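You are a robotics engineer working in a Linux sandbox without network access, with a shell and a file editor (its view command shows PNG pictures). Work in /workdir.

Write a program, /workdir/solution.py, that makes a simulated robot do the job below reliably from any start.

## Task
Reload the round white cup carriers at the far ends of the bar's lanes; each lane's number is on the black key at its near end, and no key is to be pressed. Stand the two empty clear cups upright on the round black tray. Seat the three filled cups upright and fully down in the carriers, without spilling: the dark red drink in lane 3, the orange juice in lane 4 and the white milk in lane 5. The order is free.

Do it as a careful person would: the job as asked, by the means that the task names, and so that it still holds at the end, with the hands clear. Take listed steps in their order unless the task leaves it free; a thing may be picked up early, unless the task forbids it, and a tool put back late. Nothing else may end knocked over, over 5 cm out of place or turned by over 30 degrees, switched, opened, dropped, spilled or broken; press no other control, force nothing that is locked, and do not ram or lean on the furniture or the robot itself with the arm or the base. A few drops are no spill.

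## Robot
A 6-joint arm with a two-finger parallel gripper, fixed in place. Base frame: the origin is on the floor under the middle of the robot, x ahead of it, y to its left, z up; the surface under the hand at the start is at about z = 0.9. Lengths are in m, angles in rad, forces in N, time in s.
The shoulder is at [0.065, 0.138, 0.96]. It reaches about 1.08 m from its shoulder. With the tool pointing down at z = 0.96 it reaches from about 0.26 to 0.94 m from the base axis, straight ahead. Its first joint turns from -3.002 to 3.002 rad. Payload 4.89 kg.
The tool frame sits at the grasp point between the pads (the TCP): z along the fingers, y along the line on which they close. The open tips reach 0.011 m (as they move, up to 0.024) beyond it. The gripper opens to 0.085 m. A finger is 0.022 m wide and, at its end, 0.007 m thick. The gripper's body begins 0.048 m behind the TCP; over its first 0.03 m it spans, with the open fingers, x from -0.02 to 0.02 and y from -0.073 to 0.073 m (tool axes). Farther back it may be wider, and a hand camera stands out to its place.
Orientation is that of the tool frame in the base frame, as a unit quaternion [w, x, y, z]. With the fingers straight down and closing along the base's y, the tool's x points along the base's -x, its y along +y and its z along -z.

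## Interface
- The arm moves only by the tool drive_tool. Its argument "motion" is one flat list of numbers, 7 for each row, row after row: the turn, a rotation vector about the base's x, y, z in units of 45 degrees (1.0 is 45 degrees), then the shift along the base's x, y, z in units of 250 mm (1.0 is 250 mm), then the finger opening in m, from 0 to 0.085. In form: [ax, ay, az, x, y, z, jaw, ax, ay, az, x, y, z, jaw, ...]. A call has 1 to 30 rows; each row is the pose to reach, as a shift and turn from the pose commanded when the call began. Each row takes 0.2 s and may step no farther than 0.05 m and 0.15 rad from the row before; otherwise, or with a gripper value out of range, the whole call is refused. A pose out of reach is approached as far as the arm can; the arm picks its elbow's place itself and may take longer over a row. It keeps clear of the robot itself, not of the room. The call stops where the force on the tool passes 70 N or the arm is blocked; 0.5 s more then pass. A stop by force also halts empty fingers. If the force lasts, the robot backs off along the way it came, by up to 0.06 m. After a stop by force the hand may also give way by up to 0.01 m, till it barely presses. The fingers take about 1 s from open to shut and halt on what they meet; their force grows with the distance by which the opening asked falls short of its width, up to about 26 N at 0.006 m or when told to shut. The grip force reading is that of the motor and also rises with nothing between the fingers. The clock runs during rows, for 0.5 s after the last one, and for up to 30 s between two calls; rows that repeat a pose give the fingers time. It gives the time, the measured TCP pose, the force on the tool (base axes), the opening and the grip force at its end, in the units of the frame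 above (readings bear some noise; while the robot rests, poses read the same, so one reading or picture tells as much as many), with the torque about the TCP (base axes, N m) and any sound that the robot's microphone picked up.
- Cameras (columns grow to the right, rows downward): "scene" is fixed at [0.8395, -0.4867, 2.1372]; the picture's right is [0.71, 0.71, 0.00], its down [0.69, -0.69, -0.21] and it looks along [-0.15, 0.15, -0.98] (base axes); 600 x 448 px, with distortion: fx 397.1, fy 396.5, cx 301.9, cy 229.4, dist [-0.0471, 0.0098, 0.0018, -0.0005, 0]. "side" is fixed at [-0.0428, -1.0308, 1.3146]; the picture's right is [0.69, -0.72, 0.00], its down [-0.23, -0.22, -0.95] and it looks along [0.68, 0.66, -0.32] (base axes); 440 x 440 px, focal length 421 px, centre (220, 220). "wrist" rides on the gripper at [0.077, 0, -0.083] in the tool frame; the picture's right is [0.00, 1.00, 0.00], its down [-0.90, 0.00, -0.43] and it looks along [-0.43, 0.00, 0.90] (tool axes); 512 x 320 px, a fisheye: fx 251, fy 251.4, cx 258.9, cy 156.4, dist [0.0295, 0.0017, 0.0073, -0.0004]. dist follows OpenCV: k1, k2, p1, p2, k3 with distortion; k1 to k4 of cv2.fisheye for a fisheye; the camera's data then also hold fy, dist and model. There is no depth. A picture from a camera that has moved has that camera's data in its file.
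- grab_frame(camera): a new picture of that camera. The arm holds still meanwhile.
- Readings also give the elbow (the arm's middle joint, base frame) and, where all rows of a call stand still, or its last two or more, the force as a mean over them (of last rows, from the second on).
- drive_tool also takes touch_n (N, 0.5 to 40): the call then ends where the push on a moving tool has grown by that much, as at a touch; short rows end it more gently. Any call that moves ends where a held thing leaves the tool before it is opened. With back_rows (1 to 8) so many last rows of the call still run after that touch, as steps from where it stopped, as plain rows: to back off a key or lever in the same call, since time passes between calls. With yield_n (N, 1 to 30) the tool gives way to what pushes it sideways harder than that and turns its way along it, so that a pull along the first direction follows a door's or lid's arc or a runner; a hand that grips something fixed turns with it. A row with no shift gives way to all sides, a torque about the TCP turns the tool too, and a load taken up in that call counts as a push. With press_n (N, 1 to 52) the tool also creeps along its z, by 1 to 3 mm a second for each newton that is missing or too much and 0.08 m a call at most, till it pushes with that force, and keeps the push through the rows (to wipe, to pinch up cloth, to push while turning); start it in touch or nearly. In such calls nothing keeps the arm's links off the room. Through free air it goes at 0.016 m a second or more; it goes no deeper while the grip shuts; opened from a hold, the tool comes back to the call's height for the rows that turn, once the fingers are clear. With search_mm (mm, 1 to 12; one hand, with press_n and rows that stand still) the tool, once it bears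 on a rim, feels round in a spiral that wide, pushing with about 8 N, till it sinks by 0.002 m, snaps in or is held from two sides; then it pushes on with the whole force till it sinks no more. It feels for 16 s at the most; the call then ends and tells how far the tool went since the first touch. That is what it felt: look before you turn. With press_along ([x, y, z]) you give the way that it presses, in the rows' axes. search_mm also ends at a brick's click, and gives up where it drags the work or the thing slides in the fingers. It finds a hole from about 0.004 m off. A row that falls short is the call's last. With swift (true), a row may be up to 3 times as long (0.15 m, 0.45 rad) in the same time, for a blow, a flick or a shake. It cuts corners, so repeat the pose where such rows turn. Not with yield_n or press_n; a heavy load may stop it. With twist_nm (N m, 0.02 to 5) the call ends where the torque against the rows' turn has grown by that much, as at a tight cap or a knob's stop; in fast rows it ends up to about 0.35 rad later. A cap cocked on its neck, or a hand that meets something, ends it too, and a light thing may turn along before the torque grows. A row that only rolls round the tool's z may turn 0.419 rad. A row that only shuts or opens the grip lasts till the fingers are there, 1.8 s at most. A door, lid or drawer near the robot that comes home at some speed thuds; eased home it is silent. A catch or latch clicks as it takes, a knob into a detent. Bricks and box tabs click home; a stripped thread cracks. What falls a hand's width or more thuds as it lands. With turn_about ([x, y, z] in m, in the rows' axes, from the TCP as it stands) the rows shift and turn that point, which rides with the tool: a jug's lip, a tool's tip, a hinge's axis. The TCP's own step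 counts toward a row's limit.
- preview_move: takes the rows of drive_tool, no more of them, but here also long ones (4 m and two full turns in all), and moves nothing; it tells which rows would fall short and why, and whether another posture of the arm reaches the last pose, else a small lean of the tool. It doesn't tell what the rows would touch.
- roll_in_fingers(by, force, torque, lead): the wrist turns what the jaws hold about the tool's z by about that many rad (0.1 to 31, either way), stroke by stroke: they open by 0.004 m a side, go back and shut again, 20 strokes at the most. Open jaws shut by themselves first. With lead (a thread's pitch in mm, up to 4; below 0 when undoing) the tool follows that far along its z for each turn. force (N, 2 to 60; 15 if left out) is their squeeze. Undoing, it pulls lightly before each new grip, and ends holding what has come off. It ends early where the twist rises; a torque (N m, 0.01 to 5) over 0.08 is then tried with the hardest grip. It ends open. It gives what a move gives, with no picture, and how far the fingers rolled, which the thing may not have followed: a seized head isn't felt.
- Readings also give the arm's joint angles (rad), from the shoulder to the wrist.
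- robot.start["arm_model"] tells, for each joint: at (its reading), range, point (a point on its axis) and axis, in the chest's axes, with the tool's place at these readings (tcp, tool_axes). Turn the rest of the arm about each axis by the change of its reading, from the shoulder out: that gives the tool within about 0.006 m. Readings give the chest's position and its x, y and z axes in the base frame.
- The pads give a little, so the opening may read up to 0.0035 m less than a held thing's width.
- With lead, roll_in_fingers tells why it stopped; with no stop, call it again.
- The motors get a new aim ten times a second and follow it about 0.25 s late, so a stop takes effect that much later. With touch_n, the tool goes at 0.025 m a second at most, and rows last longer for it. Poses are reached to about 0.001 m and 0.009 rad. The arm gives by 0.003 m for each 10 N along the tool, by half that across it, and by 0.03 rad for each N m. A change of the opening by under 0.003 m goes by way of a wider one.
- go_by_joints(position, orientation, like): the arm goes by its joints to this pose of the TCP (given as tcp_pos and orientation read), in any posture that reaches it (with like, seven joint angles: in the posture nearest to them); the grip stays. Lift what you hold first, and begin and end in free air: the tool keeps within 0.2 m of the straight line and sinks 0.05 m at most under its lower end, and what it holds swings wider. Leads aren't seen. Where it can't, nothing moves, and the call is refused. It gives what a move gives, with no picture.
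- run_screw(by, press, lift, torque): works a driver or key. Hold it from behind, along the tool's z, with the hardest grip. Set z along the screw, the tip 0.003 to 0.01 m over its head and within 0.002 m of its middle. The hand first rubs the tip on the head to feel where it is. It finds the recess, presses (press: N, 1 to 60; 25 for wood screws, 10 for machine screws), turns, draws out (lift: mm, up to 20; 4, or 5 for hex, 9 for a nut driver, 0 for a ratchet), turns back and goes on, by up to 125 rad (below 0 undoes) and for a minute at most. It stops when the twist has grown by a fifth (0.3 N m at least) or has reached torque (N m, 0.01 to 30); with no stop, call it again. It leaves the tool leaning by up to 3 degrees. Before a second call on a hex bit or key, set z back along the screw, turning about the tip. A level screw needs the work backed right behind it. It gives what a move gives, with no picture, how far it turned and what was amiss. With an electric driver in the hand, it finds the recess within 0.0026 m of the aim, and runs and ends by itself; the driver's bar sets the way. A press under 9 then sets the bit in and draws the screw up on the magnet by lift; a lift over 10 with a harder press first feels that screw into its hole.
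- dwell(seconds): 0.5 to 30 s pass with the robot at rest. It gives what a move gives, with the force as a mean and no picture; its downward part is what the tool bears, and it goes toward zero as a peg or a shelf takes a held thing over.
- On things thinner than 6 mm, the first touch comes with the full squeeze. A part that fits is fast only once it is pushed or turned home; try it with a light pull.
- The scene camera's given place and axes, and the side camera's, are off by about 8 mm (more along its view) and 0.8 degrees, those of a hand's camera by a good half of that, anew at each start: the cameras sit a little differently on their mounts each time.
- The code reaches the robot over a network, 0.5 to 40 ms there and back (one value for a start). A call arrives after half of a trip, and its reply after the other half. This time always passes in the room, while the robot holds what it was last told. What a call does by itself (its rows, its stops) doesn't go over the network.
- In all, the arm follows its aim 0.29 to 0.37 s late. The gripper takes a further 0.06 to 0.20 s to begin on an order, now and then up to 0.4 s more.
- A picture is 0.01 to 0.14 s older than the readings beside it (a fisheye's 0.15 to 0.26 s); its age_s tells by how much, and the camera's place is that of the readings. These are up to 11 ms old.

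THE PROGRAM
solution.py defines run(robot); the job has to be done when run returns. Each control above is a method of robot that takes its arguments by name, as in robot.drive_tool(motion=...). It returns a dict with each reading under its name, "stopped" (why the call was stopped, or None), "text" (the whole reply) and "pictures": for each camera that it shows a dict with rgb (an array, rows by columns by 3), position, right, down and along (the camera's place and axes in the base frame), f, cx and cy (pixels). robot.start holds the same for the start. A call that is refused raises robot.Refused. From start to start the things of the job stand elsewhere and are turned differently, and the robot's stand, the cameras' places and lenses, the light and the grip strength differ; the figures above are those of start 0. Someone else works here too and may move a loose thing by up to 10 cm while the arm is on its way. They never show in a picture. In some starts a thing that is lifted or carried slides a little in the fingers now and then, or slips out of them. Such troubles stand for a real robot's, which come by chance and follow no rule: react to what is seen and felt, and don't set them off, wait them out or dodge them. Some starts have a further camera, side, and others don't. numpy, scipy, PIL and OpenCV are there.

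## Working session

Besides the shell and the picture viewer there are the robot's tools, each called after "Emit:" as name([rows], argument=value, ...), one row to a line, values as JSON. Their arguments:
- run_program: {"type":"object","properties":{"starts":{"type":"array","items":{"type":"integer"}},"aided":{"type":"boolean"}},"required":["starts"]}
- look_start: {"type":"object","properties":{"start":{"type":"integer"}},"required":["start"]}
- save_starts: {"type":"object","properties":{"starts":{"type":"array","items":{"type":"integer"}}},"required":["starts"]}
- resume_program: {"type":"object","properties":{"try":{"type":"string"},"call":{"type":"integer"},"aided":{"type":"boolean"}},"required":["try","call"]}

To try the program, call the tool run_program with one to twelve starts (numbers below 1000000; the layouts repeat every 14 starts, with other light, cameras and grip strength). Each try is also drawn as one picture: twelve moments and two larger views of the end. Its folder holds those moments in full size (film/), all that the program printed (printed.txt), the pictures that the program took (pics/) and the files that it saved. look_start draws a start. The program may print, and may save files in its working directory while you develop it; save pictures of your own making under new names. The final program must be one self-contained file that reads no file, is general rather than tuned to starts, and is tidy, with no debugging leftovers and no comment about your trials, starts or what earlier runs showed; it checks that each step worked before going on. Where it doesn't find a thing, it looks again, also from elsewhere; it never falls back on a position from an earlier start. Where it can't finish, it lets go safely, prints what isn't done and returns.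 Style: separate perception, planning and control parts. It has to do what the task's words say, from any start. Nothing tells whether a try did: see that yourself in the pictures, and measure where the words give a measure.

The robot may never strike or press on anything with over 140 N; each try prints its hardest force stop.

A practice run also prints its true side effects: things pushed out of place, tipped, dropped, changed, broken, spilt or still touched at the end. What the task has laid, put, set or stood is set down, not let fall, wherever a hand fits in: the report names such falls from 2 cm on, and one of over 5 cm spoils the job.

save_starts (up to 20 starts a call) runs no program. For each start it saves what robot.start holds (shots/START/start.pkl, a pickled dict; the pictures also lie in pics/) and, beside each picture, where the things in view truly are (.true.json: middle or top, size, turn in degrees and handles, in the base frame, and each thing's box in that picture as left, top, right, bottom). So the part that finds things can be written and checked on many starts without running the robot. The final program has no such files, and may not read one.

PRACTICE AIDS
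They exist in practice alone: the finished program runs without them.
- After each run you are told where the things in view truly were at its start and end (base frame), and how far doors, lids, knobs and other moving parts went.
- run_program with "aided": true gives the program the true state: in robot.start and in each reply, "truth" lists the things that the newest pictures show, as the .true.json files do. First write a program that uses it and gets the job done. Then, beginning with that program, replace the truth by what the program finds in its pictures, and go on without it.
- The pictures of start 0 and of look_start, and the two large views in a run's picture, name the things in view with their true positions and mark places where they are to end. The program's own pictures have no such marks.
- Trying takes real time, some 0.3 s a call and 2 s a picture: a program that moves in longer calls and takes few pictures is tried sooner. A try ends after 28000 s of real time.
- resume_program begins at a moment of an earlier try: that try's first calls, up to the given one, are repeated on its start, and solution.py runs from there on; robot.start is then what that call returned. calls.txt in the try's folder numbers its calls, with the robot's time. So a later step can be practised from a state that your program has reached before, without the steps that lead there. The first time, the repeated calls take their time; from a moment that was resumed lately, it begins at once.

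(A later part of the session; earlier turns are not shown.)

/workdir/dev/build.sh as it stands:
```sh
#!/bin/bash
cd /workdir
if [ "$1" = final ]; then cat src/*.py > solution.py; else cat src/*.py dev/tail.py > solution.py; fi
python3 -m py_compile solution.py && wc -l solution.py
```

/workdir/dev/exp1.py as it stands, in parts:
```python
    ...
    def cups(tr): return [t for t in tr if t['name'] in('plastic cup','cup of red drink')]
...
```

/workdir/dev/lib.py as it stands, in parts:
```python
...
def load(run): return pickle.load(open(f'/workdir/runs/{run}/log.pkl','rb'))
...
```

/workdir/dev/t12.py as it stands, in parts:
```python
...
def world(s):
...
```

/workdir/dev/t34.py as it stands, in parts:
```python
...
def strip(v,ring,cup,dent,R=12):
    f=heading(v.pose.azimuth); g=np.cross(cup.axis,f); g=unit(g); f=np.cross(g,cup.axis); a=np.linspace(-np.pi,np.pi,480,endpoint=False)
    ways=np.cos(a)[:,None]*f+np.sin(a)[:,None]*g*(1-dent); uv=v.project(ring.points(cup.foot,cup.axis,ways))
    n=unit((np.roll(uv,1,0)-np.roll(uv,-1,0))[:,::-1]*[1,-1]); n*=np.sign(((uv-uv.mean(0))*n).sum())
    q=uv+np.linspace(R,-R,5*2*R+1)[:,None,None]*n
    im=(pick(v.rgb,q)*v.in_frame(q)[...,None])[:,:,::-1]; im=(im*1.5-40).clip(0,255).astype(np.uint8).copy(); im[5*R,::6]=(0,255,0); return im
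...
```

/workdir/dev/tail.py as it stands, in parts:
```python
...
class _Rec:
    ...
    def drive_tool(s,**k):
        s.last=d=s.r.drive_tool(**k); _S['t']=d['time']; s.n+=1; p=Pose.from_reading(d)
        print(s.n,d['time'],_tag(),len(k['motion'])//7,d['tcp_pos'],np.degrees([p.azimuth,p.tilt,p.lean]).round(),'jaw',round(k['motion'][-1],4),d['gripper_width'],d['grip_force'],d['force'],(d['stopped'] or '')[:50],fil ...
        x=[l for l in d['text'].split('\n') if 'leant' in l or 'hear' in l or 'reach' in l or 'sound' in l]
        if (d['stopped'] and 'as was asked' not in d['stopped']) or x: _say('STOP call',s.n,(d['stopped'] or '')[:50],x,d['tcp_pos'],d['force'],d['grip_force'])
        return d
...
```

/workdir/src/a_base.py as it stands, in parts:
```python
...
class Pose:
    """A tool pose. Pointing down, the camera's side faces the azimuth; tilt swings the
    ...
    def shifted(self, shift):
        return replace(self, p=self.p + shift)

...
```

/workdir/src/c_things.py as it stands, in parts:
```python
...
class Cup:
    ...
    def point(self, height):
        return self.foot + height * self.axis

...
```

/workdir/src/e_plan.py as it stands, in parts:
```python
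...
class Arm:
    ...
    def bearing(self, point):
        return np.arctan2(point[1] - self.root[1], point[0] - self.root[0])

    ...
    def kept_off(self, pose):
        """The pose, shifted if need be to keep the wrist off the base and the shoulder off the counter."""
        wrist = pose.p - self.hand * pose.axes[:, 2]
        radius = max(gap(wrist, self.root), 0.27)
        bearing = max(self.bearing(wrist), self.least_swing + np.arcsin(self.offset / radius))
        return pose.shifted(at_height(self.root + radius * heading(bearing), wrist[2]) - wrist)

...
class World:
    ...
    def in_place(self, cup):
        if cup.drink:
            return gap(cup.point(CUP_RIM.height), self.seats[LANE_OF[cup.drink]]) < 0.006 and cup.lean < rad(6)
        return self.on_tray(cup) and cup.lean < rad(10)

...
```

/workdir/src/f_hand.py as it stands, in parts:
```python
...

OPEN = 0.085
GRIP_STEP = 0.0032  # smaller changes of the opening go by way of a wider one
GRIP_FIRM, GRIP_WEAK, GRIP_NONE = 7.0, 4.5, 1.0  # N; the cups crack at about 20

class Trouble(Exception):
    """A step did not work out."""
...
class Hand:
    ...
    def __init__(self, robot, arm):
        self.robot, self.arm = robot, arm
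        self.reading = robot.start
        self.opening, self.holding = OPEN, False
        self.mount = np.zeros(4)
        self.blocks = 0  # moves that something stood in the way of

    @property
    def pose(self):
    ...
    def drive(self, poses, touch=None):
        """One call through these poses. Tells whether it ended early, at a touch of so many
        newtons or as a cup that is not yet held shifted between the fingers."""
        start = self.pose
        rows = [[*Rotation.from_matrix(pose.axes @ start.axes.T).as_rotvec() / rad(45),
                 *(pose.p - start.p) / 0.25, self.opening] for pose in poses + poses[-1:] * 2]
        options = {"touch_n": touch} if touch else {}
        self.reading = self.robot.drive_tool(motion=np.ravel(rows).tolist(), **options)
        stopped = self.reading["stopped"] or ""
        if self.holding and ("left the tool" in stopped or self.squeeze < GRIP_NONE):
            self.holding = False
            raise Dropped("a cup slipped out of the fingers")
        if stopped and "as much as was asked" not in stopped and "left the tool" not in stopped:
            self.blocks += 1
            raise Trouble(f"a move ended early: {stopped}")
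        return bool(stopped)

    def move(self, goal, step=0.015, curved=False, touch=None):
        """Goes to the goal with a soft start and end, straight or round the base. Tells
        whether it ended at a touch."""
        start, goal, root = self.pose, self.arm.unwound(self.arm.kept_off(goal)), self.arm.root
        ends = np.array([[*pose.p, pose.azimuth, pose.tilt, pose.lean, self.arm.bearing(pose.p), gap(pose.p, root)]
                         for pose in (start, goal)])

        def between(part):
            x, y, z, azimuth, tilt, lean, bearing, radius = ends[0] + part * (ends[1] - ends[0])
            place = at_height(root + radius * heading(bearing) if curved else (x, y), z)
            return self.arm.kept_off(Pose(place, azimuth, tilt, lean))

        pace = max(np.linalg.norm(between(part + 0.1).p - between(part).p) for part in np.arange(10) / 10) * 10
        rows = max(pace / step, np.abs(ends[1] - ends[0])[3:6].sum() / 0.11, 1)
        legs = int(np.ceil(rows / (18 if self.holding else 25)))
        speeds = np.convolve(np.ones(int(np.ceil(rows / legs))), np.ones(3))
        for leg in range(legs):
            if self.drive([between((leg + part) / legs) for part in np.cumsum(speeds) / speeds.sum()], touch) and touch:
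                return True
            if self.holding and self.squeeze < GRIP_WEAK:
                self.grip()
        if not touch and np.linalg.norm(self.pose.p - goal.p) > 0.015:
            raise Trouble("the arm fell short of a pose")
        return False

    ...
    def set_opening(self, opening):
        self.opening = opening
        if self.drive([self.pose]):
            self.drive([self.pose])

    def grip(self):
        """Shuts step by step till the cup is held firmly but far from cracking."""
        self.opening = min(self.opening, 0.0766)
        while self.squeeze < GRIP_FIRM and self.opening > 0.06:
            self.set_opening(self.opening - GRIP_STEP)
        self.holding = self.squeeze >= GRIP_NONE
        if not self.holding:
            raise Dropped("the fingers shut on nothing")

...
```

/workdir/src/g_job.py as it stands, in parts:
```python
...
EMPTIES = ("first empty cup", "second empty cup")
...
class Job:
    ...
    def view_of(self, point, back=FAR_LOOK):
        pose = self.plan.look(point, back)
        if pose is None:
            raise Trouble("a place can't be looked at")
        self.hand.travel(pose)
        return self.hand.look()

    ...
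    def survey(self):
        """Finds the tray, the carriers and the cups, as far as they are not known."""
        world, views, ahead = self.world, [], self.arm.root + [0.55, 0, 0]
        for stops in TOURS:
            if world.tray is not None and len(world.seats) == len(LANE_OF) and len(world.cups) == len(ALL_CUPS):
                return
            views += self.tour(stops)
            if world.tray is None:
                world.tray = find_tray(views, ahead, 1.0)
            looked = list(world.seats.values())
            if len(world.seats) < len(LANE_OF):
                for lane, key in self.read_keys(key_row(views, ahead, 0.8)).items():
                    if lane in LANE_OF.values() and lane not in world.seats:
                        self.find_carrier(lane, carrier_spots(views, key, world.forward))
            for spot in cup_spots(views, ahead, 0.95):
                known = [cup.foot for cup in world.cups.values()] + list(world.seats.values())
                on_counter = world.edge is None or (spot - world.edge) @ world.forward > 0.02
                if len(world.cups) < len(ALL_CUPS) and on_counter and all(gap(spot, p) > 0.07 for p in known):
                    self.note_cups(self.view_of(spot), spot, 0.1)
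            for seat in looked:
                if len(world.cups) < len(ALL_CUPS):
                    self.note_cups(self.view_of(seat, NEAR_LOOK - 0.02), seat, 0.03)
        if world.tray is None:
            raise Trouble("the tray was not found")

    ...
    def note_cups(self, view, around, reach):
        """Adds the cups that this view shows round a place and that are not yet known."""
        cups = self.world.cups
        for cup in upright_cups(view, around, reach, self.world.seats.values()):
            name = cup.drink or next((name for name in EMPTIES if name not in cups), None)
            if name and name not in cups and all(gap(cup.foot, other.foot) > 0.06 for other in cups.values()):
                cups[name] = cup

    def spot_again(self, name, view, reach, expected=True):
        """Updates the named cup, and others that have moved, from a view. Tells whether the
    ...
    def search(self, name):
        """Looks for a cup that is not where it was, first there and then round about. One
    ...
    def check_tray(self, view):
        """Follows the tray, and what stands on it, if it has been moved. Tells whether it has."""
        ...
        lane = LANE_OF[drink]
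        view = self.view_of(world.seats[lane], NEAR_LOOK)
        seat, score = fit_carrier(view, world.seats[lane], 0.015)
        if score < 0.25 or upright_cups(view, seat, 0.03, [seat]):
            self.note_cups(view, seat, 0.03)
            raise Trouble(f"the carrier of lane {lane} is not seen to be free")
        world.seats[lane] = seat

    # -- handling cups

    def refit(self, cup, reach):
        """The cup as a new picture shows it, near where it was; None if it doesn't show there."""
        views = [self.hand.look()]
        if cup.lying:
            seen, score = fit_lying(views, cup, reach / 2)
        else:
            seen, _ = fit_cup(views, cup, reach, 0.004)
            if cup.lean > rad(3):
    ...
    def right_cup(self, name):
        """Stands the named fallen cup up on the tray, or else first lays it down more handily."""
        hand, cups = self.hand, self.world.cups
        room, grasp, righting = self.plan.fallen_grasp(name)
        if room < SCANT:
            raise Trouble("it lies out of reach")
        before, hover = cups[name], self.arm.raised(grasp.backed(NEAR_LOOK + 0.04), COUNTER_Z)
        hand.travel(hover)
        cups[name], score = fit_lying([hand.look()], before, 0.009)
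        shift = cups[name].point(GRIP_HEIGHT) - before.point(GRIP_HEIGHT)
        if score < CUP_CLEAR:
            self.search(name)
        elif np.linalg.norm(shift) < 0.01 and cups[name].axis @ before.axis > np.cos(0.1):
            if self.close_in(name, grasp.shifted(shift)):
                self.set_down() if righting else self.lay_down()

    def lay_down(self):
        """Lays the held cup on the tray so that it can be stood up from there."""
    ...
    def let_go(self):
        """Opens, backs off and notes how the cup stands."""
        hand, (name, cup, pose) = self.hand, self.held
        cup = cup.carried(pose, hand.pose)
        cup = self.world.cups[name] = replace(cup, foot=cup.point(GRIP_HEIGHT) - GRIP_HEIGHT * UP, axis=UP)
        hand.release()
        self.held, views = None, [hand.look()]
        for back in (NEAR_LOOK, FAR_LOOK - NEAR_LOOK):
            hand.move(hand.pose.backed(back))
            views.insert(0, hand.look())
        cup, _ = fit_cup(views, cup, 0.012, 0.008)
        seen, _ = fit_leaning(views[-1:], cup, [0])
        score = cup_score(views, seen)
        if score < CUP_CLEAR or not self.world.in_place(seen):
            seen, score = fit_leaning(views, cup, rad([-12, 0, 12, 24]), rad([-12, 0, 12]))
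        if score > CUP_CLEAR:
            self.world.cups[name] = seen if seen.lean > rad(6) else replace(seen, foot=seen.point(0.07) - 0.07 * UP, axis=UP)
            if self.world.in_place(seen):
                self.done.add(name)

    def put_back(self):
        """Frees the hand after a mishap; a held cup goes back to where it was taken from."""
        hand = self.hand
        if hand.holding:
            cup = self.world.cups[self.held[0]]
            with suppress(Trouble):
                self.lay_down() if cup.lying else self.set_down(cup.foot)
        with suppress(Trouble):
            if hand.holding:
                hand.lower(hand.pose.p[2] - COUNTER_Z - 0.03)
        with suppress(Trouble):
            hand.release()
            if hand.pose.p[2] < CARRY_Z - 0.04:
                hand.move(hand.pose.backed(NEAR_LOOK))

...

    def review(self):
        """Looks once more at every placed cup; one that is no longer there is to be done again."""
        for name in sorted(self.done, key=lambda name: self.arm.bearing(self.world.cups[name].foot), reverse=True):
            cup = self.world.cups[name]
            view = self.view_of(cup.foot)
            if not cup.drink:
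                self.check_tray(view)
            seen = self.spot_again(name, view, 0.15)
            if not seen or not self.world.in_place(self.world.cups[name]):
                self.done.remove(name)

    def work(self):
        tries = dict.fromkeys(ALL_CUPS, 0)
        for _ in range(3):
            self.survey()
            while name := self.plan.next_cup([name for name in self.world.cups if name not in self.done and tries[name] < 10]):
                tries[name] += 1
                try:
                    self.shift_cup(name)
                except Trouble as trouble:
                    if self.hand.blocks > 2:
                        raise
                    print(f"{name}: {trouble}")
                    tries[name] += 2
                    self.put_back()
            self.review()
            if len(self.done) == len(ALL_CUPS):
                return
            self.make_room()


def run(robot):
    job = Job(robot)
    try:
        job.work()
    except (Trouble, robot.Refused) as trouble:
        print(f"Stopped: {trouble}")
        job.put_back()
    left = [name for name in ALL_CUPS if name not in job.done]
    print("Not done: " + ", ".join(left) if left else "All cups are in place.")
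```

```bash
cd /workdir; python3 - <<'E'
import json,glob,collections
D=collections.defaultdict(list)
for f in glob.glob('shots/*/pics/*.true.json')+glob.glob('shots/*/*.true.json'):
    j=json.load(open(f)); j=j if isinstance(j,list) else j.get('things',j)
    for t in j: D[t['name']].append((f.split('/')[1],t.get('size'),t.get('centre',t.get('top'))))
for k,v in D.items(): print(k,len({a for a,_,_ in v}),v[0])
E
```

```text
plastic cup 20 ('3', [0.077, 0.075, 0.082], [1.005, 0.22, 0.937])
round tray 20 ('3', [0.35, 0.35, 0.024], [0.462, -0.624, 0.912])
cup of red drink 20 ('3', [0.077, 0.075, 0.082], [0.577, -0.27, 0.941])
third lane cup seat 20 ('3', [0.066, 0.066], [0.995, 0.476, 0.896])
fourth lane cup seat 20 ('3', [0.066, 0.066], [1.005, 0.22, 0.896])
fifth lane cup seat 20 ('3', [0.066, 0.066], [1.012, -0.05, 0.896])
fourth lane key 15 ('3', None, [0.345, 0.155, 0.904])
fifth lane key 10 ('3', None, [0.345, -0.135, 0.904])
third lane key 8 ('17', None, [0.345, 0.439, 0.904])
second lane key 1 ('7', None, [0.345, 0.513, 0.904])
```

```bash
cd /workdir; cat > solution.py <<'E'
import numpy as np
def run(robot):
    def o(*ws): return robot.drive_tool(motion=[v for w in ws for v in [0,0,0,0,0,0,w/1000]])
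    top=73.4; ev=0
    for jump,n in ((3.1,30),(5.2,20)):
        print('jump',jump,end=': ')
        for i in range(n):
            a=top
            while True:
                o(a+5); d=o(a,a,a)
                if d['stopped']: print('probe*%.1f'%a,end=' '); d=o(a,a,a)
                if d['grip_force']>=1.2 or a<55: break
                a-=.7
            e=o(*[a-jump]*4); top=min(a+.7,73.4)
            print('%.1f/%.1f>%.1f%s%s'%(a,d['grip_force'],e['grip_force'],'*' if e['stopped'] else '','CRACK' if 'crack' in e['text'] else ''),end=' ')
            if e['stopped']: o(a-jump); ev+=1
            if ev>4: return
        print()
E
```

```text
(no output)
```

Emit:
resume_program(try="016_start27", call=123)

```text
start 27: the program ran to its end; ended at 713 s after 317 calls; force stops 0; side effects: cup spare broken; cup spare is still touched; picture: runs/030_start27/film.png
truly, at the start (base frame, m): plastic cup middle [1.005, 0.22, 0.937], turned -90.0 degrees; round tray middle [0.437, -0.562, 0.912], turned 90.0 degrees; plastic cup middle [1.012, -0.05, 0.937], turned -90.0 degrees; cup of red drink middle [0.689, -0.401, 0.941], turned -129.0 degrees; third lane cup seat top [0.995, 0.476, 0.896], turned -90.0 degrees; plastic cup middle [0.769, -0.562, 0.941], turned 82.0 degrees; fourth lane cup seat top [1.005, 0.22, 0.896], turned -90.0 degrees; plastic cup middle [0.979, -0.388, 0.941], turned 111.0 degrees; fifth lane cup seat top [1.012, -0.05, 0.896], turned -90.0 degrees; fifth lane key middle [0.345, -0.135, 0.904], slid to -0.0 (shut 0.0, open 0.003); fourth lane key middle [0.345, 0.155, 0.904], slid to -0.0 (shut 0.0, open 0.003)
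truly, at the end (base frame, m): plastic cup middle [1.005, 0.22, 0.937], turned -90.0 degrees; round tray middle [0.437, -0.562, 0.912], turned 90.0 degrees; plastic cup middle [0.378, -0.583, 0.945], turned -148.0 degrees; cup of red drink middle [0.994, 0.476, 0.937], turned -70.0 degrees; third lane cup seat top [0.995, 0.476, 0.896], turned -90.0 degrees; plastic cup middle [0.769, -0.562, 0.941], turned 82.0 degrees; fourth lane cup seat top [1.005, 0.22, 0.896], turned -90.0 degrees; plastic cup middle [0.994, -0.391, 0.941], turned 109.0 degrees; fifth lane cup seat top [1.012, -0.05, 0.896], turned -90.0 degrees; coaster middle [1.25, -0.565, 0.903], turned -90.0 degrees; fifth cup carrier middle [1.012, -0.05, 0.868], slid to -0.0 (shut 0.0, open 0.605); paper napkin middle [0.97, -0.75, 0.905], its own corners [[0.906, -0.695, 0.905], [0.914, -0.814, 0.905], [1.034, -0.806, 0.905], [1.025, -0.686, 0.905]], 100% lying open; paper napkin middle [0.97, -0.75, 0.905], its own corners [[0.91, -0.69, 0.904], [0.91, -0.81, 0.904], [1.03, -0.81, 0.904], [1.03, -0.69, 0.905]], 100% lying open; paper napkin middle [0.97, -0.75, 0.904], its own corners [[0.914, -0.686, 0.904], [0.906, -0.806, 0.904], [1.025, -0.814, 0.904], [1.034, -0.695, 0.904]], 100% lying open; napkin tray middle [0.97, -0.75, 0.909], turned -90.0 degrees
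truly, parts that move: fifth lane key slides from 0 (shut) to 3 (open) mm: -0 at the start, -0 to -0 on the way, -0 at the end; fourth lane key slides from 0 (shut) to 3 (open) mm: -0 at the start, -0 to -0 on the way, -0 at the end; fifth cup carrier slides from 0 (shut) to 605 (open) mm: -0 at the start, -0 to -0 on the way, -0 at the end
jump 3.1: probe*72.0 71.3/1.5>0.0*CRACK 67.1/1.2>7.0 66.4/5.0>10.3 67.1/1.3>5.5 probe*66.4 probe*65.7 65.0/1.8>9.2 probe*65.0 63.6/1.2>9.3 probe*63.6 probe*62.9 62.9/1.2>7.3 62.2/1.9>6.4 62.9/1.3>7.7 probe*61.5 60.8/1.6>7.3 60.8/1.9>7.1 60.8/1.3>2.7* 58.0/5.3>8.7 probe*57.3 56.6/3.0>11.2 probe*56.6 56.6/2.9>9.0 probe*56.6 56.6/2.0>7.6 56.6/1.4>6.5 probe*55.9 probe*55.2 54.5/4.6>10.0 55.2/1.4>9.4 55.2/1.2>8.5 probe*54.5 54.5/2.0>10.4 54.5/1.4>10.1 54.5/1.2>9.0 55.2/1.2>6.5 54.5/1.5>9.8 54.5/1.2>8.7 54.5/1.4>8.1 54.5/1.6>9.8 54.5/1.5>6.4 54.5/1.6>7.8 
jump 5.2: 54.5/1.7>15.9 54.5/0.9>14.2 54.5/0.7>14.9 54.5/0.8>14.7 54.5/1.5>14.7 54.5/0.1>12.2 54.5/0.6>13.8 54.5/1.4>15.2 54.5/1.1>11.5 54.5/0.8>15.6 54.5/1.2>13.1 54.5/0.5>13.6 54.5/0.5>14.1 54.5/1.0>11.5 54.5/0.2>11.2 54.5/0.7>11.7 54.5/0.6>14.0 54.5/0.0>12.6 54.5/0.3>11.2 54.5/0.7>12.6
```

```bash
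cd /workdir; python3 - <<'E'
import glob,re,numpy as np,collections
D=collections.defaultdict(list)
for f in sorted(glob.glob('runs/01[0-6]_*/moves.txt')):
    st=int(f.split('start')[1].split('/')[0]); seq=[]
    for l in open(f):
        m=re.search(r'jaw ([\d.]+) ([\d.]+) ([\d.]+) \[[^]]*\] ?(.*)',l)
        if not m: continue
        a,w,F=map(float,m.groups()[:3]); 
        if 'close_in/grip' in l and 'right_cup' not in l:
            if abs(a-.0734)<1e-5: seq=[]
            seq.append((a,w,F,bool(m[4].strip())))
            if abs(a-.067)<1e-5 and not any(s[3] for s in seq): D[st].append((w*1e3-67,F))
for st,v in sorted(D.items()):
    v=np.array(v); print(st,'k %.1f'%(v[:,1].sum()/v[:,0].sum()),'n',len(v),'s',np.sort(v[:,0]).round(1)[[0,len(v)//2,-1]],'F',np.sort(v[:,1])[[0,len(v)//2,-1]])
E
```

```text
0 k 3.2 n 6 s [2.6 3.3 4. ] F [ 8.2 10.4 13.2]
3 k 4.3 n 4 s [2.4 2.7 3.6] F [11.2 12.3 14. ]
4 k 4.0 n 7 s [2.4 3.  3.2] F [ 9.5 11.8 12.5]
8 k 2.8 n 11 s [3.3 3.4 4.8] F [ 8.   9.9 12.5]
9 k 3.1 n 3 s [3.  3.7 3.7] F [ 9.2 11.  12.5]
11 k 2.2 n 5 s [3.5 3.9 4.4] F [8.1 8.4 9.6]
15 k 4.3 n 3 s [2.6 3.  3.9] F [11.1 12.4 17.2]
16 k 2.4 n 5 s [3.4 3.6 4.4] F [ 7.4  8.4 10.9]
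19 k 3.2 n 5 s [2.8 3.  3.7] F [ 8.5  9.4 12.8]
20 k 4.1 n 5 s [2.6 2.8 3.4] F [ 9.8 11.3 16.2]
23 k 2.7 n 5 s [3.1 3.4 3.8] F [ 8.7  9.1 10.6]
24 k 2.8 n 5 s [3.1 3.4 4. ] F [ 8.4  9.7 10.7]
26 k 2.2 n 5 s [3.6 3.8 4. ] F [ 7.5  7.9 10.3]
27 k 3.7 n 11 s [-0.4  0.3  2.8] F [ 0.   0.3 12.1]
```

```bash
cd /workdir; for f in runs/01[1-6]_*/moves.txt; do x=$(grep -E "right_cup/close_in/grip|move/grip" $f | sed -E 's/.* ([a-z_\/]*)\/grip\/set_opening.*jaw 0.0([0-9.]+) 0.0([0-9.]+) ([0-9.]+) \[[^]]*\] ?(.{0,1}).*/\1 \2:\3\/\4\5/; s/[a-z_\/]*close_in /L/; s/[a-z_\/]*move /M/' | tr '\n' ' '); [ -n "$x" ] && echo "${f:5:11} $x"; done | cut -c1-700
```

```text
013_start4/ M638:669/10.7 
013_start8/ M638:677/9.2 
015_start0/ L734:739/0.0 L702:714/2.6s L702:712/1.6 L67:695/6.7 L638:68/13.1 
015_start3/ L734:731/0.1 L702:717/3.1 L67:701/8.3 L734:741/0.2 L702:714/3.0 L67:695/8.9 L734:732/0.0 L702:713/2.8 L67:697/7.9 L734:741/0.1 L702:716/3.6 L67:702/8.4 L734:74/0.1 L702:715/4.5 L67:699/9.9 
015_start9/ M638:679/11.1 
016_start19 L734:735/0.1 L702:707/0.7s L702:707/1.1 L67:692/5.6 L638:673/12.1 L734:732/0.0 L702:715/3.3 L67:703/7.7 
016_start23 M638:678/10.2 
016_start26 L734:738/0.0 L702:716/2.1 L67:699/7.1 L734:732/0.1 L702:717/2.6 L67:7/6.9 L638:689/10.5 L734:738/0.1 L702:719/3.8 L67:708/7.5 
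```

```bash
cd /workdir; python3 - <<'E'
import re
def sub(f,a,b):
    s=open(f).read(); assert s.count(a)==1,(f,a,s.count(a)); open(f,'w').write(s.replace(a,b))
F='src/f_hand.py'
sub(F,'''OPEN = 0.085
GRIP_STEP = 0.0032  # smaller changes of the opening go by way of a wider one
''','''OPEN, ROUND_CUP, ON_CUP = 0.085, 0.0755, 0.0668  # openings
GRIP_STEP = 0.0036  # smaller changes of the opening go by way of a wider one
''')
sub(F,'''        """Shuts step by step till the cup is held firmly but far from cracking."""
        self.opening = min(self.opening, 0.0766)
        while self.squeeze < GRIP_FIRM and self.opening > 0.06:
''','''        """Takes a firm hold that is far from cracking the cup. The fingers go there in one
        step: asked for a faint squeeze, they may bear down with their full force."""
        if not self.holding:
            self.set_opening(ROUND_CUP)
            self.set_opening(ON_CUP)
        while self.squeeze < GRIP_FIRM and self.opening > 0.06:
''')
sub(F,'''        self.reading = self.robot.drive_tool(motion=np.ravel(rows).tolist(), **options)
        stopped = self.reading["stopped"] or ""
''','''        try:
            self.reading = self.robot.drive_tool(motion=np.ravel(rows).tolist(), **options)
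        except self.robot.Refused as refusal:
            raise Trouble(f"a move was refused: {refusal}") from None
        self.cracked |= "crack" in str(self.reading.get("heard"))
        stopped = self.reading["stopped"] or ""
''')
sub(F,'''        self.blocks = 0  # moves that something stood in the way of
''','''        self.blocks = 0  # moves that something stood in the way of
        self.cracked = False
''')
sub(F,'''                         for pose in (start, goal)])

''','''                         for pose in (start, goal)])
        astray = start.p - self.arm.kept_off(start).p

''')
sub(F,"return self.arm.kept_off(Pose(place, azimuth, tilt, lean))","return self.arm.kept_off(Pose(place, azimuth, tilt, lean)).shifted((1 - part) * astray)")
G='src/g_job.py'
sub(G,'''                    self.note_cups(self.view_of(spot), spot, 0.1)
''','''                    with suppress(Trouble):
                        self.note_cups(self.view_of(spot), spot, 0.1)
''')
sub(G,'''        if score > CUP_CLEAR:
            self.world.cups[name] = seen if seen.lean > rad(6) else replace(seen, foot=seen.point(0.07) - 0.07 * UP, axis=UP)
            if self.world.in_place(seen):
                self.done.add(name)
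''','''        if score < CUP_CLEAR:
            self.check_cup(name)
            return
        self.world.cups[name] = seen if seen.lean > rad(6) else replace(seen, foot=seen.point(0.07) - 0.07 * UP, axis=UP)
        if self.world.in_place(seen):
            self.done.add(name)
''')
sub(G,'''    def review(self):
        """Looks once more at every placed cup; one that is no longer there is to be done again."""
        for name in sorted(self.done, key=lambda name: self.arm.bearing(self.world.cups[name].foot), reverse=True):
            cup = self.world.cups[name]
            view = self.view_of(cup.foot)
            if not cup.drink:
                self.check_tray(view)
            seen = self.spot_again(name, view, 0.15)
            if not seen or not self.world.in_place(self.world.cups[name]):
                self.done.remove(name)

''','')
sub(G,'''    # -- handling cups
''','''    def check_cup(self, name):
        """Looks at a cup that has been set down. It is done only if it is seen in its place."""
        view = self.view_of(self.world.cups[name].foot)
        if name in EMPTIES:
            self.check_tray(view)
        self.done.discard(name)
        if self.spot_again(name, view, 0.15) and self.world.in_place(self.world.cups[name]):
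            self.done.add(name)

    # -- handling cups
''')
sub(G,'''            self.review()
''','''            for name in sorted(self.done, key=lambda name: -self.arm.bearing(self.world.cups[name].foot)):
                self.check_cup(name)
''')
sub(G,"    except (Trouble, robot.Refused) as trouble:","    except Trouble as trouble:")
sub(G,'''    left = [name''','''    if job.hand.cracked:
        print("A cup was heard to crack.")
    left = [name''')
E
grep -h "hear" runs/016_start27/trace.txt | head -2; python3 - <<'E'
import pickle
s,L=pickle.load(open('/workdir/runs/016_start27/log.pkl','rb'))
print({k for _,_,_,d in L for k in d})
E
dev/build.sh
```

```text
267.0 42 STOP call 127 stopped in row 3: the held thing left the tool; th ['heard: crack'] [0.976, -0.3878, 0.9578] [0.0, 1.2, -0.6] 0.5
{'orientation', 'truth', "joints allow a turn about the tool's z of", 'joint angles', 'tcp_pos', 'stopped in row 11', 'text', 'force', 'mean force', 'gripper_width', 'stopped in row 9', 'stopped in row 10', 'elbow', 'chest axes', 'stopped in row 12', 'wrist_torque', 'stopped', 'grip_force', 'pictures', 'time', 'chest position'}
1538 solution.py
```

Emit:
run_program(starts=[27,21,3,4,15,20], aided=true)

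```text
start 27: the program ran to its end; ended at 432 s after 215 calls; force stops 0; side effects: none; picture: runs/031_start27/film.png
truly, at the start (base frame, m): plastic cup middle [1.005, 0.22, 0.937], turned -90.0 degrees; round tray middle [0.437, -0.562, 0.912], turned 90.0 degrees; plastic cup middle [1.012, -0.05, 0.937], turned -90.0 degrees; cup of red drink middle [0.689, -0.401, 0.941], turned -129.0 degrees; third lane cup seat top [0.995, 0.476, 0.896], turned -90.0 degrees; plastic cup middle [0.769, -0.562, 0.941], turned 82.0 degrees; fourth lane cup seat top [1.005, 0.22, 0.896], turned -90.0 degrees; plastic cup middle [0.979, -0.388, 0.941], turned 111.0 degrees; fifth lane cup seat top [1.012, -0.05, 0.896], turned -90.0 degrees; fifth lane key middle [0.345, -0.135, 0.904], slid to -0.0 (shut 0.0, open 0.003); fourth lane key middle [0.345, 0.155, 0.904], slid to -0.0 (shut 0.0, open 0.003)
truly, at the end (base frame, m): plastic cup middle [0.483, -0.494, 0.945], turned -153.0 degrees; round tray middle [0.437, -0.562, 0.912], turned 90.0 degrees; plastic cup middle [0.377, -0.584, 0.945], turned -148.0 degrees; cup of red drink middle [0.994, 0.474, 0.937], turned -69.0 degrees; third lane cup seat top [0.995, 0.476, 0.896], turned -90.0 degrees; plastic cup middle [1.004, 0.22, 0.937], turned 134.0 degrees; fourth lane cup seat top [1.005, 0.22, 0.896], turned -90.0 degrees; plastic cup middle [1.01, -0.05, 0.937], turned 130.0 degrees; fifth lane cup seat top [1.012, -0.05, 0.896], turned -90.0 degrees; fifth lane key middle [0.345, -0.135, 0.904], slid to -0.0 (shut 0.0, open 0.003)
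truly, parts that move: fifth lane key slides from 0 (shut) to 3 (open) mm: -0 at the start, -0 to -0 on the way, -0 at the end; fourth lane key slides from 0 (shut) to 3 (open) mm: -0 at the start, -0 to -0 on the way, -0 at the end; third lane key slides from 0 (shut) to 3 (open) mm: -0 at the start, -0 to -0 on the way, -0 at the end; third cup carrier slides from 0 (shut) to 591 (open) mm: 0 at the start, 0 to 0 on the way, 0 at the end; fourth cup carrier slides from 0 (shut) to 599 (open) mm: 0 at the start, 0 to 0 on the way, 0 at the end; fifth cup carrier slides from 0 (shut) to 605 (open) mm: 0 at the start, 0 to 0 on the way, 0 at the end; second lane key slides from 0 (shut) to 3 (open) mm: -0 at the start, -0 to -0 on the way, -0 at the end; second cup carrier slides from 0 (shut) to 609 (open) mm: 0 at the start, 0 to 0 on the way, 0 at the end
All cups are in place.

start 21: the program ran to its end; ended at 424 s after 207 calls; force stops 0; side effects: none; picture: runs/031_start21/film.png
truly, at the start (base frame, m): plastic cup middle [1.005, 0.02, 0.937], turned -90.0 degrees; round tray middle [0.475, -0.564, 0.912], turned -19.0 degrees; plastic cup middle [1.012, -0.25, 0.937], turned -90.0 degrees; cup of red drink middle [0.75, -0.423, 0.941], turned -90.0 degrees; third lane cup seat top [0.995, 0.276, 0.896], turned -90.0 degrees; plastic cup middle [0.768, -0.69, 0.941], turned 21.0 degrees; fourth lane cup seat top [1.005, 0.02, 0.896], turned -90.0 degrees; plastic cup middle [0.938, -0.483, 0.941], turned 47.0 degrees; fifth lane cup seat top [1.012, -0.25, 0.896], turned -90.0 degrees; fifth lane key middle [0.345, -0.335, 0.904], slid to -0.0 (shut 0.0, open 0.003)
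truly, at the end (base frame, m): plastic cup middle [0.418, -0.589, 0.945], turned -150.0 degrees; round tray middle [0.475, -0.564, 0.912], turned -19.0 degrees; plastic cup middle [0.518, -0.512, 0.945], turned -119.0 degrees; cup of red drink middle [0.997, 0.277, 0.937], turned -43.0 degrees; third lane cup seat top [0.995, 0.276, 0.896], turned -90.0 degrees; plastic cup middle [1.005, 0.02, 0.937], turned 70.0 degrees; fourth lane cup seat top [1.005, 0.02, 0.896], turned -90.0 degrees; plastic cup middle [1.013, -0.25, 0.937], turned 65.0 degrees; fifth lane cup seat top [1.012, -0.25, 0.896], turned -90.0 degrees; fifth lane key middle [0.345, -0.335, 0.904], slid to -0.0 (shut 0.0, open 0.003)
truly, parts that move: fifth lane key slides from 0 (shut) to 3 (open) mm: -0 at the start, -0 to -0 on the way, -0 at the end; third lane key slides from 0 (shut) to 3 (open) mm: -0 at the start, -0 to -0 on the way, -0 at the end; second lane key slides from 0 (shut) to 3 (open) mm: -0 at the start, -0 to -0 on the way, -0 at the end; fourth lane key slides from 0 (shut) to 3 (open) mm: -0 at the start, -0 to -0 on the way, -0 at the end; third cup carrier slides from 0 (shut) to 591 (open) mm: 0 at the start, 0 to 0 on the way, 0 at the end; fourth cup carrier slides from 0 (shut) to 599 (open) mm: 0 at the start, 0 to 0 on the way, 0 at the end; fifth cup carrier slides from 0 (shut) to 605 (open) mm: 0 at the start, 0 to 0 on the way, 0 at the end; second cup carrier slides from 0 (shut) to 609 (open) mm: 0 at the start, 0 to 0 on the way, 0 at the end
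All cups are in place.

start 3: the program ran to its end; ended at 540 s after 255 calls; force stops 0; side effects: none; picture: runs/031_start3/film.png
truly, at the start (base frame, m): plastic cup middle [1.005, 0.22, 0.937], turned -90.0 degrees; round tray middle [0.462, -0.624, 0.912], turned -21.0 degrees; plastic cup middle [1.012, -0.05, 0.937], turned -90.0 degrees; cup of red drink middle [0.577, -0.27, 0.941], turned 102.0 degrees; third lane cup seat top [0.995, 0.476, 0.896], turned -90.0 degrees; plastic cup middle [0.883, -0.515, 0.941], turned -14.0 degrees; fourth lane cup seat top [1.005, 0.22, 0.896], turned -90.0 degrees; plastic cup middle [0.924, -0.304, 0.941], turned 158.0 degrees; fifth lane cup seat top [1.012, -0.05, 0.896], turned -90.0 degrees; fourth lane key middle [0.345, 0.155, 0.904], slid to -0.0 (shut 0.0, open 0.003); fifth lane key middle [0.345, -0.135, 0.904], slid to -0.0 (shut 0.0, open 0.003)
truly, at the end (base frame, m): plastic cup middle [0.493, -0.568, 0.945], turned -155.0 degrees; round tray middle [0.462, -0.624, 0.912], turned -21.0 degrees; plastic cup middle [0.397, -0.648, 0.945], turned 51.0 degrees; cup of red drink middle [0.994, 0.476, 0.937], turned 163.0 degrees; third lane cup seat top [0.995, 0.476, 0.896], turned -90.0 degrees; plastic cup middle [1.004, 0.22, 0.937], turned 31.0 degrees; fourth lane cup seat top [1.005, 0.22, 0.896], turned -90.0 degrees; plastic cup middle [1.011, -0.05, 0.937], turned 174.0 degrees; fifth lane cup seat top [1.012, -0.05, 0.896], turned -90.0 degrees; bar power switch middle [0.308, -0.41, 0.756], turned to 90.0 degrees (shut 0.0, open 90.0)
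truly, parts that move: fourth lane key slides from 0 (shut) to 3 (open) mm: -0 at the start, -0 to -0 on the way, -0 at the end; fifth lane key slides from 0 (shut) to 3 (open) mm: -0 at the start, -0 to -0 on the way, -0 at the end; third lane key slides from 0 (shut) to 3 (open) mm: -0 at the start, -0 to -0 on the way, -0 at the end; third cup carrier slides from 0 (shut) to 591 (open) mm: 0 at the start, 0 to 0 on the way, 0 at the end; fourth cup carrier slides from 0 (shut) to 599 (open) mm: 0 at the start, 0 to 0 on the way, 0 at the end; fifth cup carrier slides from 0 (shut) to 605 (open) mm: 0 at the start, 0 to 0 on the way, 0 at the end; bar power switch turns from 0 (shut) to 90 (open) degrees: 90 at the start, 90 to 90 on the way, 90 at the end; second lane key slides from 0 (shut) to 3 (open) mm: -0 at the start, -0 to -0 on the way, -0 at the end
first empty cup: a cup slipped out of the fingers
first empty cup: a cup slipped out of the fingers
All cups are in place.

start 4: the program ran to its end; ended at 504 s after 237 calls; force stops 0; side effects: none; picture: runs/031_start4/film.png
truly, at the start (base frame, m): plastic cup middle [1.005, 0.22, 0.937], turned -90.0 degrees; round tray middle [0.49, -0.573, 0.912], turned 77.0 degrees; plastic cup middle [1.012, -0.05, 0.937], turned -90.0 degrees; cup of red drink middle [0.553, -0.277, 0.941], turned 33.0 degrees; third lane cup seat top [0.995, 0.476, 0.896], turned -90.0 degrees; plastic cup middle [0.912, -0.528, 0.941], turned 16.0 degrees; fourth lane cup seat top [1.005, 0.22, 0.896], turned -90.0 degrees; plastic cup middle [0.943, -0.409, 0.941], turned 14.0 degrees; fifth lane cup seat top [1.012, -0.05, 0.896], turned -90.0 degrees; fourth lane key middle [0.345, 0.155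, 0.904], slid to -0.0 (shut 0.0, open 0.003); fifth lane key middle [0.345, -0.135, 0.904], slid to -0.0 (shut 0.0, open 0.003)
truly, at the end (base frame, m): plastic cup middle [0.533, -0.502, 0.945], turned -153.0 degrees; round tray middle [0.49, -0.573, 0.912], turned 77.0 degrees; plastic cup middle [0.429, -0.593, 0.945], turned -141.0 degrees; cup of red drink middle [0.993, 0.476, 0.937], turned 90.0 degrees; third lane cup seat top [0.995, 0.476, 0.896], turned -90.0 degrees; plastic cup middle [1.003, 0.22, 0.937], turned 58.0 degrees; fourth lane cup seat top [1.005, 0.22, 0.896], turned -90.0 degrees; plastic cup middle [1.011, -0.048, 0.937], turned 39.0 degrees; fifth lane cup seat top [1.012, -0.05, 0.896], turned -90.0 degrees; bar power switch middle [0.308, -0.41, 0.756], turned to 90.0 degrees (shut 0.0, open 90.0); fifth lane key middle [0.345, -0.135, 0.904], slid to -0.0 (shut 0.0, open 0.003)
truly, parts that move: fourth lane key slides from 0 (shut) to 3 (open) mm: -0 at the start, -0 to -0 on the way, -0 at the end; fifth lane key slides from 0 (shut) to 3 (open) mm: -0 at the start, -0 to -0 on the way, -0 at the end; third lane key slides from 0 (shut) to 3 (open) mm: -0 at the start, -0 to -0 on the way, -0 at the end; third cup carrier slides from 0 (shut) to 591 (open) mm: 0 at the start, 0 to 0 on the way, 0 at the end; fourth cup carrier slides from 0 (shut) to 599 (open) mm: 0 at the start, 0 to 0 on the way, 0 at the end; fifth cup carrier slides from 0 (shut) to 605 (open) mm: 0 at the start, 0 to 0 on the way, 0 at the end; bar power switch turns from 0 (shut) to 90 (open) degrees: 90 at the start, 90 to 90 on the way, 90 at the end; second lane key slides from 0 (shut) to 3 (open) mm: -0 at the start, -0 to -0 on the way, -0 at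 the end
second empty cup: a cup slipped out of the fingers
All cups are in place.

start 15: the program ran to its end; ended at 412 s after 206 calls; force stops 0; side effects: none; picture: runs/031_start15/film.png
truly, at the start (base frame, m): plastic cup middle [1.005, 0.02, 0.937], turned -90.0 degrees; round tray middle [0.465, -0.635, 0.912], turned 87.0 degrees; plastic cup middle [1.012, -0.25, 0.937], turned -90.0 degrees; cup of red drink middle [0.75, -0.339, 0.941], turned -90.0 degrees; third lane cup seat top [0.995, 0.276, 0.896], turned -90.0 degrees; plastic cup middle [0.816, -0.556, 0.941], turned -67.0 degrees; fourth lane cup seat top [1.005, 0.02, 0.896], turned -90.0 degrees; plastic cup middle [0.973, -0.509, 0.941], turned -158.0 degrees; fifth lane cup seat top [1.012, -0.25, 0.896], turned -90.0 degrees; fourth lane key middle [0.345, -0.045, 0.904], slid to -0.0 (shut 0.0, open 0.003); fifth lane key middle [0.345, -0.335, 0.904], slid to -0.0 (shut 0.0, open 0.003)
truly, at the end (base frame, m): plastic cup middle [0.407, -0.664, 0.945], turned -155.0 degrees; round tray middle [0.465, -0.635, 0.912], turned 87.0 degrees; plastic cup middle [0.494, -0.562, 0.945], turned -128.0 degrees; cup of red drink middle [0.993, 0.276, 0.937], turned -46.0 degrees; third lane cup seat top [0.995, 0.276, 0.896], turned -90.0 degrees; plastic cup middle [1.004, 0.02, 0.937], turned -30.0 degrees; fourth lane cup seat top [1.005, 0.02, 0.896], turned -90.0 degrees; plastic cup middle [1.011, -0.249, 0.937], turned -144.0 degrees; fifth lane cup seat top [1.012, -0.25, 0.896], turned -90.0 degrees; fifth lane key middle [0.345, -0.335, 0.904], slid to -0.0 (shut 0.0, open 0.003)
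truly, parts that move: fourth lane key slides from 0 (shut) to 3 (open) mm: -0 at the start, -0 to -0 on the way, -0 at the end; fifth lane key slides from 0 (shut) to 3 (open) mm: -0 at the start, -0 to -0 on the way, -0 at the end; third lane key slides from 0 (shut) to 3 (open) mm: -0 at the start, -0 to -0 on the way, -0 at the end; second lane key slides from 0 (shut) to 3 (open) mm: -0 at the start, -0 to -0 on the way, -0 at the end; third cup carrier slides from 0 (shut) to 591 (open) mm: 0 at the start, 0 to 0 on the way, 0 at the end; fourth cup carrier slides from 0 (shut) to 599 (open) mm: 0 at the start, 0 to 0 on the way, 0 at the end; fifth cup carrier slides from 0 (shut) to 605 (open) mm: 0 at the start, 0 to 0 on the way, 0 at the end; second cup carrier slides from 0 (shut) to 609 (open) mm: 0 at the start, 0 to 0 on the way, 0 at the end
All cups are in place.

start 20: the program ran to its end; ended at 480 s after 232 calls; force stops 0; side effects: none; picture: runs/031_start20/film.png
truly, at the start (base frame, m): plastic cup middle [1.005, 0.22, 0.937], turned -90.0 degrees; round tray middle [0.44, -0.435, 0.912], turned 173.0 degrees; plastic cup middle [1.012, -0.05, 0.937], turned -90.0 degrees; cup of red drink middle [0.904, -0.47, 0.941], turned -85.0 degrees; third lane cup seat top [0.995, 0.476, 0.896], turned -90.0 degrees; plastic cup middle [0.729, -0.497, 0.941], turned 135.0 degrees; fourth lane cup seat top [1.005, 0.22, 0.896], turned -90.0 degrees; plastic cup middle [0.879, -0.331, 0.941], turned 22.0 degrees; fifth lane cup seat top [1.012, -0.05, 0.896], turned -90.0 degrees; fourth lane key middle [0.345, 0.155, 0.904], slid to -0.0 (shut 0.0, open 0.003); third lane key middle [0.345, 0.439, 0.904], slid to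 -0.0 (shut 0.0, open 0.003)
truly, at the end (base frame, m): plastic cup middle [0.515, -0.416, 0.945], turned -144.0 degrees; round tray middle [0.44, -0.435, 0.912], turned 173.0 degrees; plastic cup middle [0.411, -0.506, 0.945], turned -32.0 degrees; cup of red drink middle [0.996, 0.476, 0.937], turned -30.0 degrees; third lane cup seat top [0.995, 0.476, 0.896], turned -90.0 degrees; plastic cup middle [1.005, 0.22, 0.937], turned -175.0 degrees; fourth lane cup seat top [1.005, 0.22, 0.896], turned -90.0 degrees; plastic cup middle [1.011, -0.05, 0.937], turned 41.0 degrees; fifth lane cup seat top [1.012, -0.05, 0.896], turned -90.0 degrees; bar power switch middle [0.308, -0.41, 0.756], turned to 90.0 degrees (shut 0.0, open 90.0); fifth lane key middle [0.345, -0.135, 0.904], slid to -0.0 (shut 0.0, open 0.003)
truly, parts that move: fourth lane key slides from 0 (shut) to 3 (open) mm: -0 at the start, -0 to -0 on the way, -0 at the end; third lane key slides from 0 (shut) to 3 (open) mm: -0 at the start, -0 to -0 on the way, -0 at the end; fourth cup carrier slides from 0 (shut) to 599 (open) mm: 0 at the start, 0 to 0 on the way, 0 at the end; fifth cup carrier slides from 0 (shut) to 605 (open) mm: 0 at the start, 0 to 0 on the way, 0 at the end; fifth lane key slides from 0 (shut) to 3 (open) mm: -0 at the start, -0 to -0 on the way, -0 at the end; bar power switch turns from 0 (shut) to 90 (open) degrees: 90 at the start, 90 to 90 on the way, 90 at the end; second lane key slides from 0 (shut) to 3 (open) mm: -0 at the start, -0 to -0 on the way, -0 at the end; third cup carrier slides from 0 (shut) to 591 (open) mm: 0 at the start, 0 to 0 on the way, 0 at the end
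first empty cup: a cup slipped out of the fingers
All cups are in place.
```

```bash
cd /workdir; cat > dev/grips.sh <<'E'
for f in runs/$1_*/moves.txt; do x=$(grep -E "/grip/" $f | grep -v "jaw 0.0755" | sed -E 's/.* ([a-z_\/]*)\/grip\/set_opening.*jaw 0.0([0-9.]+) 0.0([0-9.]+) ([0-9.]+) \[[^]]*\] ?(.{0,1}).*/\1 \2:\3\/\4\5/; s/right_cup\/close_in /L/; s/[a-z_\/]*close_in //; s/[a-z_\/]*move /M/; s/668://' | tr '\n' ' '); echo "$(dirname ${f:5}) $x"; done
E
bash dev/grips.sh 031; grep -h -B3 -A3 "STOP" runs/031_start{3,4,20}/trace.txt | grep -E "STOP|lying" | cut -c1-220
```

```text
031_start15 708/17.1 697/10.7 696/12.2 702/11.8 699/14.1 
031_start20 707/14.7 706/9.2 L699/9.9 696/9.7 7/11.1 7/10.7 
031_start21 71/10.9 704/10.3 705/9.7 711/8.6 M632:678/9.4 699/10.0 
031_start27 699/14.8 703/10.3 69/13.3 697/10.2 695/11.0 
031_start3 708/15.7 699/9.5 L7/8.5 L695/8.2 699/11.0 703/10.1 696/10.7 
031_start4 708/16.4 7/10.3 693/12.6 704/12.0 701/13.1 698/11.1 
216.8 32 STOP call 98 stopped in row 15: the held thing left the tool; t [] [0.4383, -0.6337, 1.0635] [0.1, 0.1, 0.4] 0.1
220.7 33 lying [0.54, 0.54, 0.13, 0.13, 0.54, 0.08, 0.13, 0.08] ('None [ 0.4281 -0.647   0.9318] lean 82.3@-88 err [0.4 0.4 0.2] true tilt 83', -88)
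264.1 35 STOP call 117 stopped in row 14: the held thing left the tool; t ['heard: thud'] [0.4352, -0.6262, 1.0939] [1.3, 0.1, 0.9] 0.1
281.6 36 lying [0.12, 0.12, 0.11, 0.09, 0.37, 0.11, 0.14, 0.37] ('None [ 0.463  -0.6571  0.9315] lean 82.3@-8 err [ 0.3 -0.4  0. ] true tilt 83', -8)
216.2 32 STOP call 98 stopped in row 9: the held thing left the tool; th [] [0.4079, -0.5035, 0.9971] [0.5, 0.5, 0.1] 0.1
224.2 33 lying [0.4, 0.4, 0.4, 0.09, 0.13, 0.08, 0.09, 0.13] ('None [ 0.5148 -0.4268  0.932 ] lean 83.0@-26 err [-0.7 -0.8  0. ] true tilt 83', -26)
```

```bash
cd /workdir; sed -i 's/OPEN, ROUND_CUP, ON_CUP = 0.085, 0.0755, 0.0668  # openings/OPEN, ROUND_CUP, ON_CUP = 0.085, 0.0755, 0.066  # openings/; s/GRIP_FIRM, GRIP_WEAK, GRIP_NONE = 7.0, 4.5, 1.0  # N; the cups crack at about 20/GRIP_FIRM, GRIP_WEAK, GRIP_NONE = 7.0, 4.5, 1.0  # N/' src/f_hand.py; dev/build.sh final; python3 - <<'E'
import ast,re,collections
s=open('/workdir/solution.py').read(); t=ast.parse(s)
names=set()
for n in ast.walk(t):
    if isinstance(n,(ast.FunctionDef,ast.ClassDef)): names.add(n.name)
    if isinstance(n,ast.Name) and isinstance(n.ctx,ast.Store): names.add(n.id)
    if isinstance(n,ast.Attribute) and isinstance(n.ctx,ast.Store): names.add(n.attr)
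    if isinstance(n,ast.arg): names.add(n.arg)
print([n for n in names if len(re.findall(r'\b'+n+r'\b',s))<2])
print(max(map(len,s.split('\n'))), sum(len(l)>120 for l in s.split('\n')))
E
for s in 3 20; do grep -vE "^[0-9.]+ [0-9]+ (key|find_mount|counter|fit_carrier|note_cups|find_tray)" runs/031_start$s/trace.txt | cut -c1-170 | sed -n '8,40p'; break; done
```

```text
1490 solution.py
[]
127 18
157.7 23 cup_in_hand red drink [0.9909 0.4725 0.9154] lean 3.2@55 err [-0.8 -1.6  0.3] true tilt 2 s 0.48 dent 0.058
160.7 24 cup_in_hand red drink [0.9963 0.4788 0.9125] lean 2.3@-104 err [-0.1  0.2 -0.5] true tilt 2 s 0.47 dent 0.058
166.6 25 cup_in_hand red drink [0.9945 0.4758 0.8946] lean 1.4@-164 err [ 0.6 -0.5 -1.4] true tilt 0 s 0.44 dent 0.058
175.3 28 let_go red drink [0.9961 0.4757 0.8945] lean 2.1@-168 err [ 0.6 -0.6 -1.5] true tilt 0 s 0.46
194.7 30 spot_again [0.33, 0.33, 0.09, 0.03, 0.04] None [ 1.011  -0.05    0.8974] lean 0.0@0 err [-1.   0.   1.4] true tilt 0
197.9 31 refit None [ 1.0119 -0.0503  0.8953] lean 0.0@0 err [-0.1 -0.3 -0.7] true tilt 0 s 0.34
201.9 32 refit None [ 1.012  -0.0504  0.895 ] lean 0.0@0 err [ 0.  -0.4 -1. ] true tilt 0 s 0.47
216.8 32 STOP call 98 stopped in row 15: the held thing left the tool; t [] [0.4383, -0.6337, 1.0635] [0.1, 0.1, 0.4] 0.1
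220.7 33 lying [0.54, 0.54, 0.13, 0.13, 0.54, 0.08, 0.13, 0.08] ('None [ 0.4281 -0.647   0.9318] lean 82.3@-88 err [0.4 0.4 0.2] true tilt 83', -88)
244.9 34 right_cup None [ 0.4284 -0.6478  0.9328] lean 83.4@-88 err [ 1.  -0.5  0.5] true tilt 83 s 0.59
247.2 35 refit None [ 0.4286 -0.648   0.934 ] lean 83.8@-89 err [ 0.6 -0.7  1.5] true tilt 83 s 0.52
264.1 35 STOP call 117 stopped in row 14: the held thing left the tool; t ['heard: thud'] [0.4352, -0.6262, 1.0939] [1.3, 0.1, 0.9] 0.1
281.6 36 lying [0.12, 0.12, 0.11, 0.09, 0.37, 0.11, 0.14, 0.37] ('None [ 0.463  -0.6571  0.9315] lean 82.3@-8 err [ 0.3 -0.4  0. ] true tilt 83', -8)
294.1 37 right_cup None [ 0.4626 -0.656   0.9328] lean 83.7@-8 err [-0.   0.1  0.2] true tilt 83 s 0.40
296.6 38 refit None [ 0.463  -0.6561  0.9328] lean 83.3@-8 err [0.3 0.3 0.5] true tilt 83 s 0.47
317.3 39 cup_in_hand None [ 0.4013 -0.6525  1.0097] lean 1.7@73 err [ 0.7  0.7 -0.3] true tilt 2 s 0.46 dent 0.065
320.8 40 cup_in_hand None [ 0.3988 -0.6508  0.939 ] lean 1.1@76 err [ 1.  -0.1 -1. ] true tilt 1 s 0.53 dent 0.065
324.0 41 cup_in_hand None [ 0.3998 -0.6482  0.9214] lean 0.2@129 err [ 0.7 -0.1 -0.6] true tilt 1 s 0.49 dent 0.065
329.9 42 cup_in_hand None [ 0.3989 -0.6485  0.9042] lean 0.5@151 err [ 0.6 -0.4 -0.8] true tilt 0 s 0.68 dent 0.065
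338.6 45 let_go None [ 0.3984 -0.6478  0.9039] lean 0.3@138 err [ 1.2  0.3 -0.1] true tilt 0 s 1.32
352.1 46 check_goal [0.07] 
357.6 47 spot_again [0.48, 0.48, 0.03, 0.03] milk [ 0.924  -0.3039  0.9   ] lean 0.0@0 err [-0.   0.1  0. ] true tilt 0
360.6 48 refit milk [ 0.9262 -0.3042  0.8967] lean 0.0@0 err [ 2.2 -0.2 -3.3] true tilt 0 s 0.48
364.9 49 refit milk [ 0.9241 -0.3041  0.8993] lean 0.0@0 err [ 0.1 -0.1 -0.7] true tilt 0 s 0.67
377.1 50 cup_in_hand milk [ 1.0132 -0.0502  1.0078] lean 1.0@141 err [-0.4  0.2 -1.2] true tilt 1 s 0.62 dent 0.049
380.8 51 cup_in_hand milk [ 1.012  -0.0505  0.93  ] lean 0.8@123 err [-0.3 -0.  -1. ] true tilt 0 s 0.70 dent 0.049
383.6 52 cup_in_hand milk [ 1.0114 -0.0501  0.9148] lean 0.1@-65 err [ 0.5 -0.1 -1.2] true tilt 1 s 0.66 dent 0.049
389.1 53 cup_in_hand milk [ 1.0106 -0.0521  0.8948] lean 1.5@46 err [ 0.3 -0.3 -1.2] true tilt 1 s 0.62 dent 0.049
397.5 56 let_go milk [ 1.0105 -0.052   0.8944] lean 2.0@64 err [ 0.1 -0.7 -1.6] true tilt 0 s 0.57
413.6 58 spot_again [0.19, 0.19, 0.03, 0.02, 0.05] None [1.0048 0.2194 0.896 ] lean 0.0@0 err [-0.2 -0.6 -0. ] true tilt 0
416.8 59 refit None [1.0051 0.2197 0.8953] lean 0.0@0 err [ 0.1 -0.3 -0.7] true tilt 0 s 0.19
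420.8 60 refit None [1.0049 0.2193 0.895 ] lean 0.0@0 err [-0.1 -0.7 -1. ] true tilt 0 s 0.43
437.4 61 cup_in_hand None [ 0.4916 -0.5536  1.0082] lean 1.6@-65 err [ 1.1  0.3 -0.8] true tilt 2 s 0.87 dent 0.048
```

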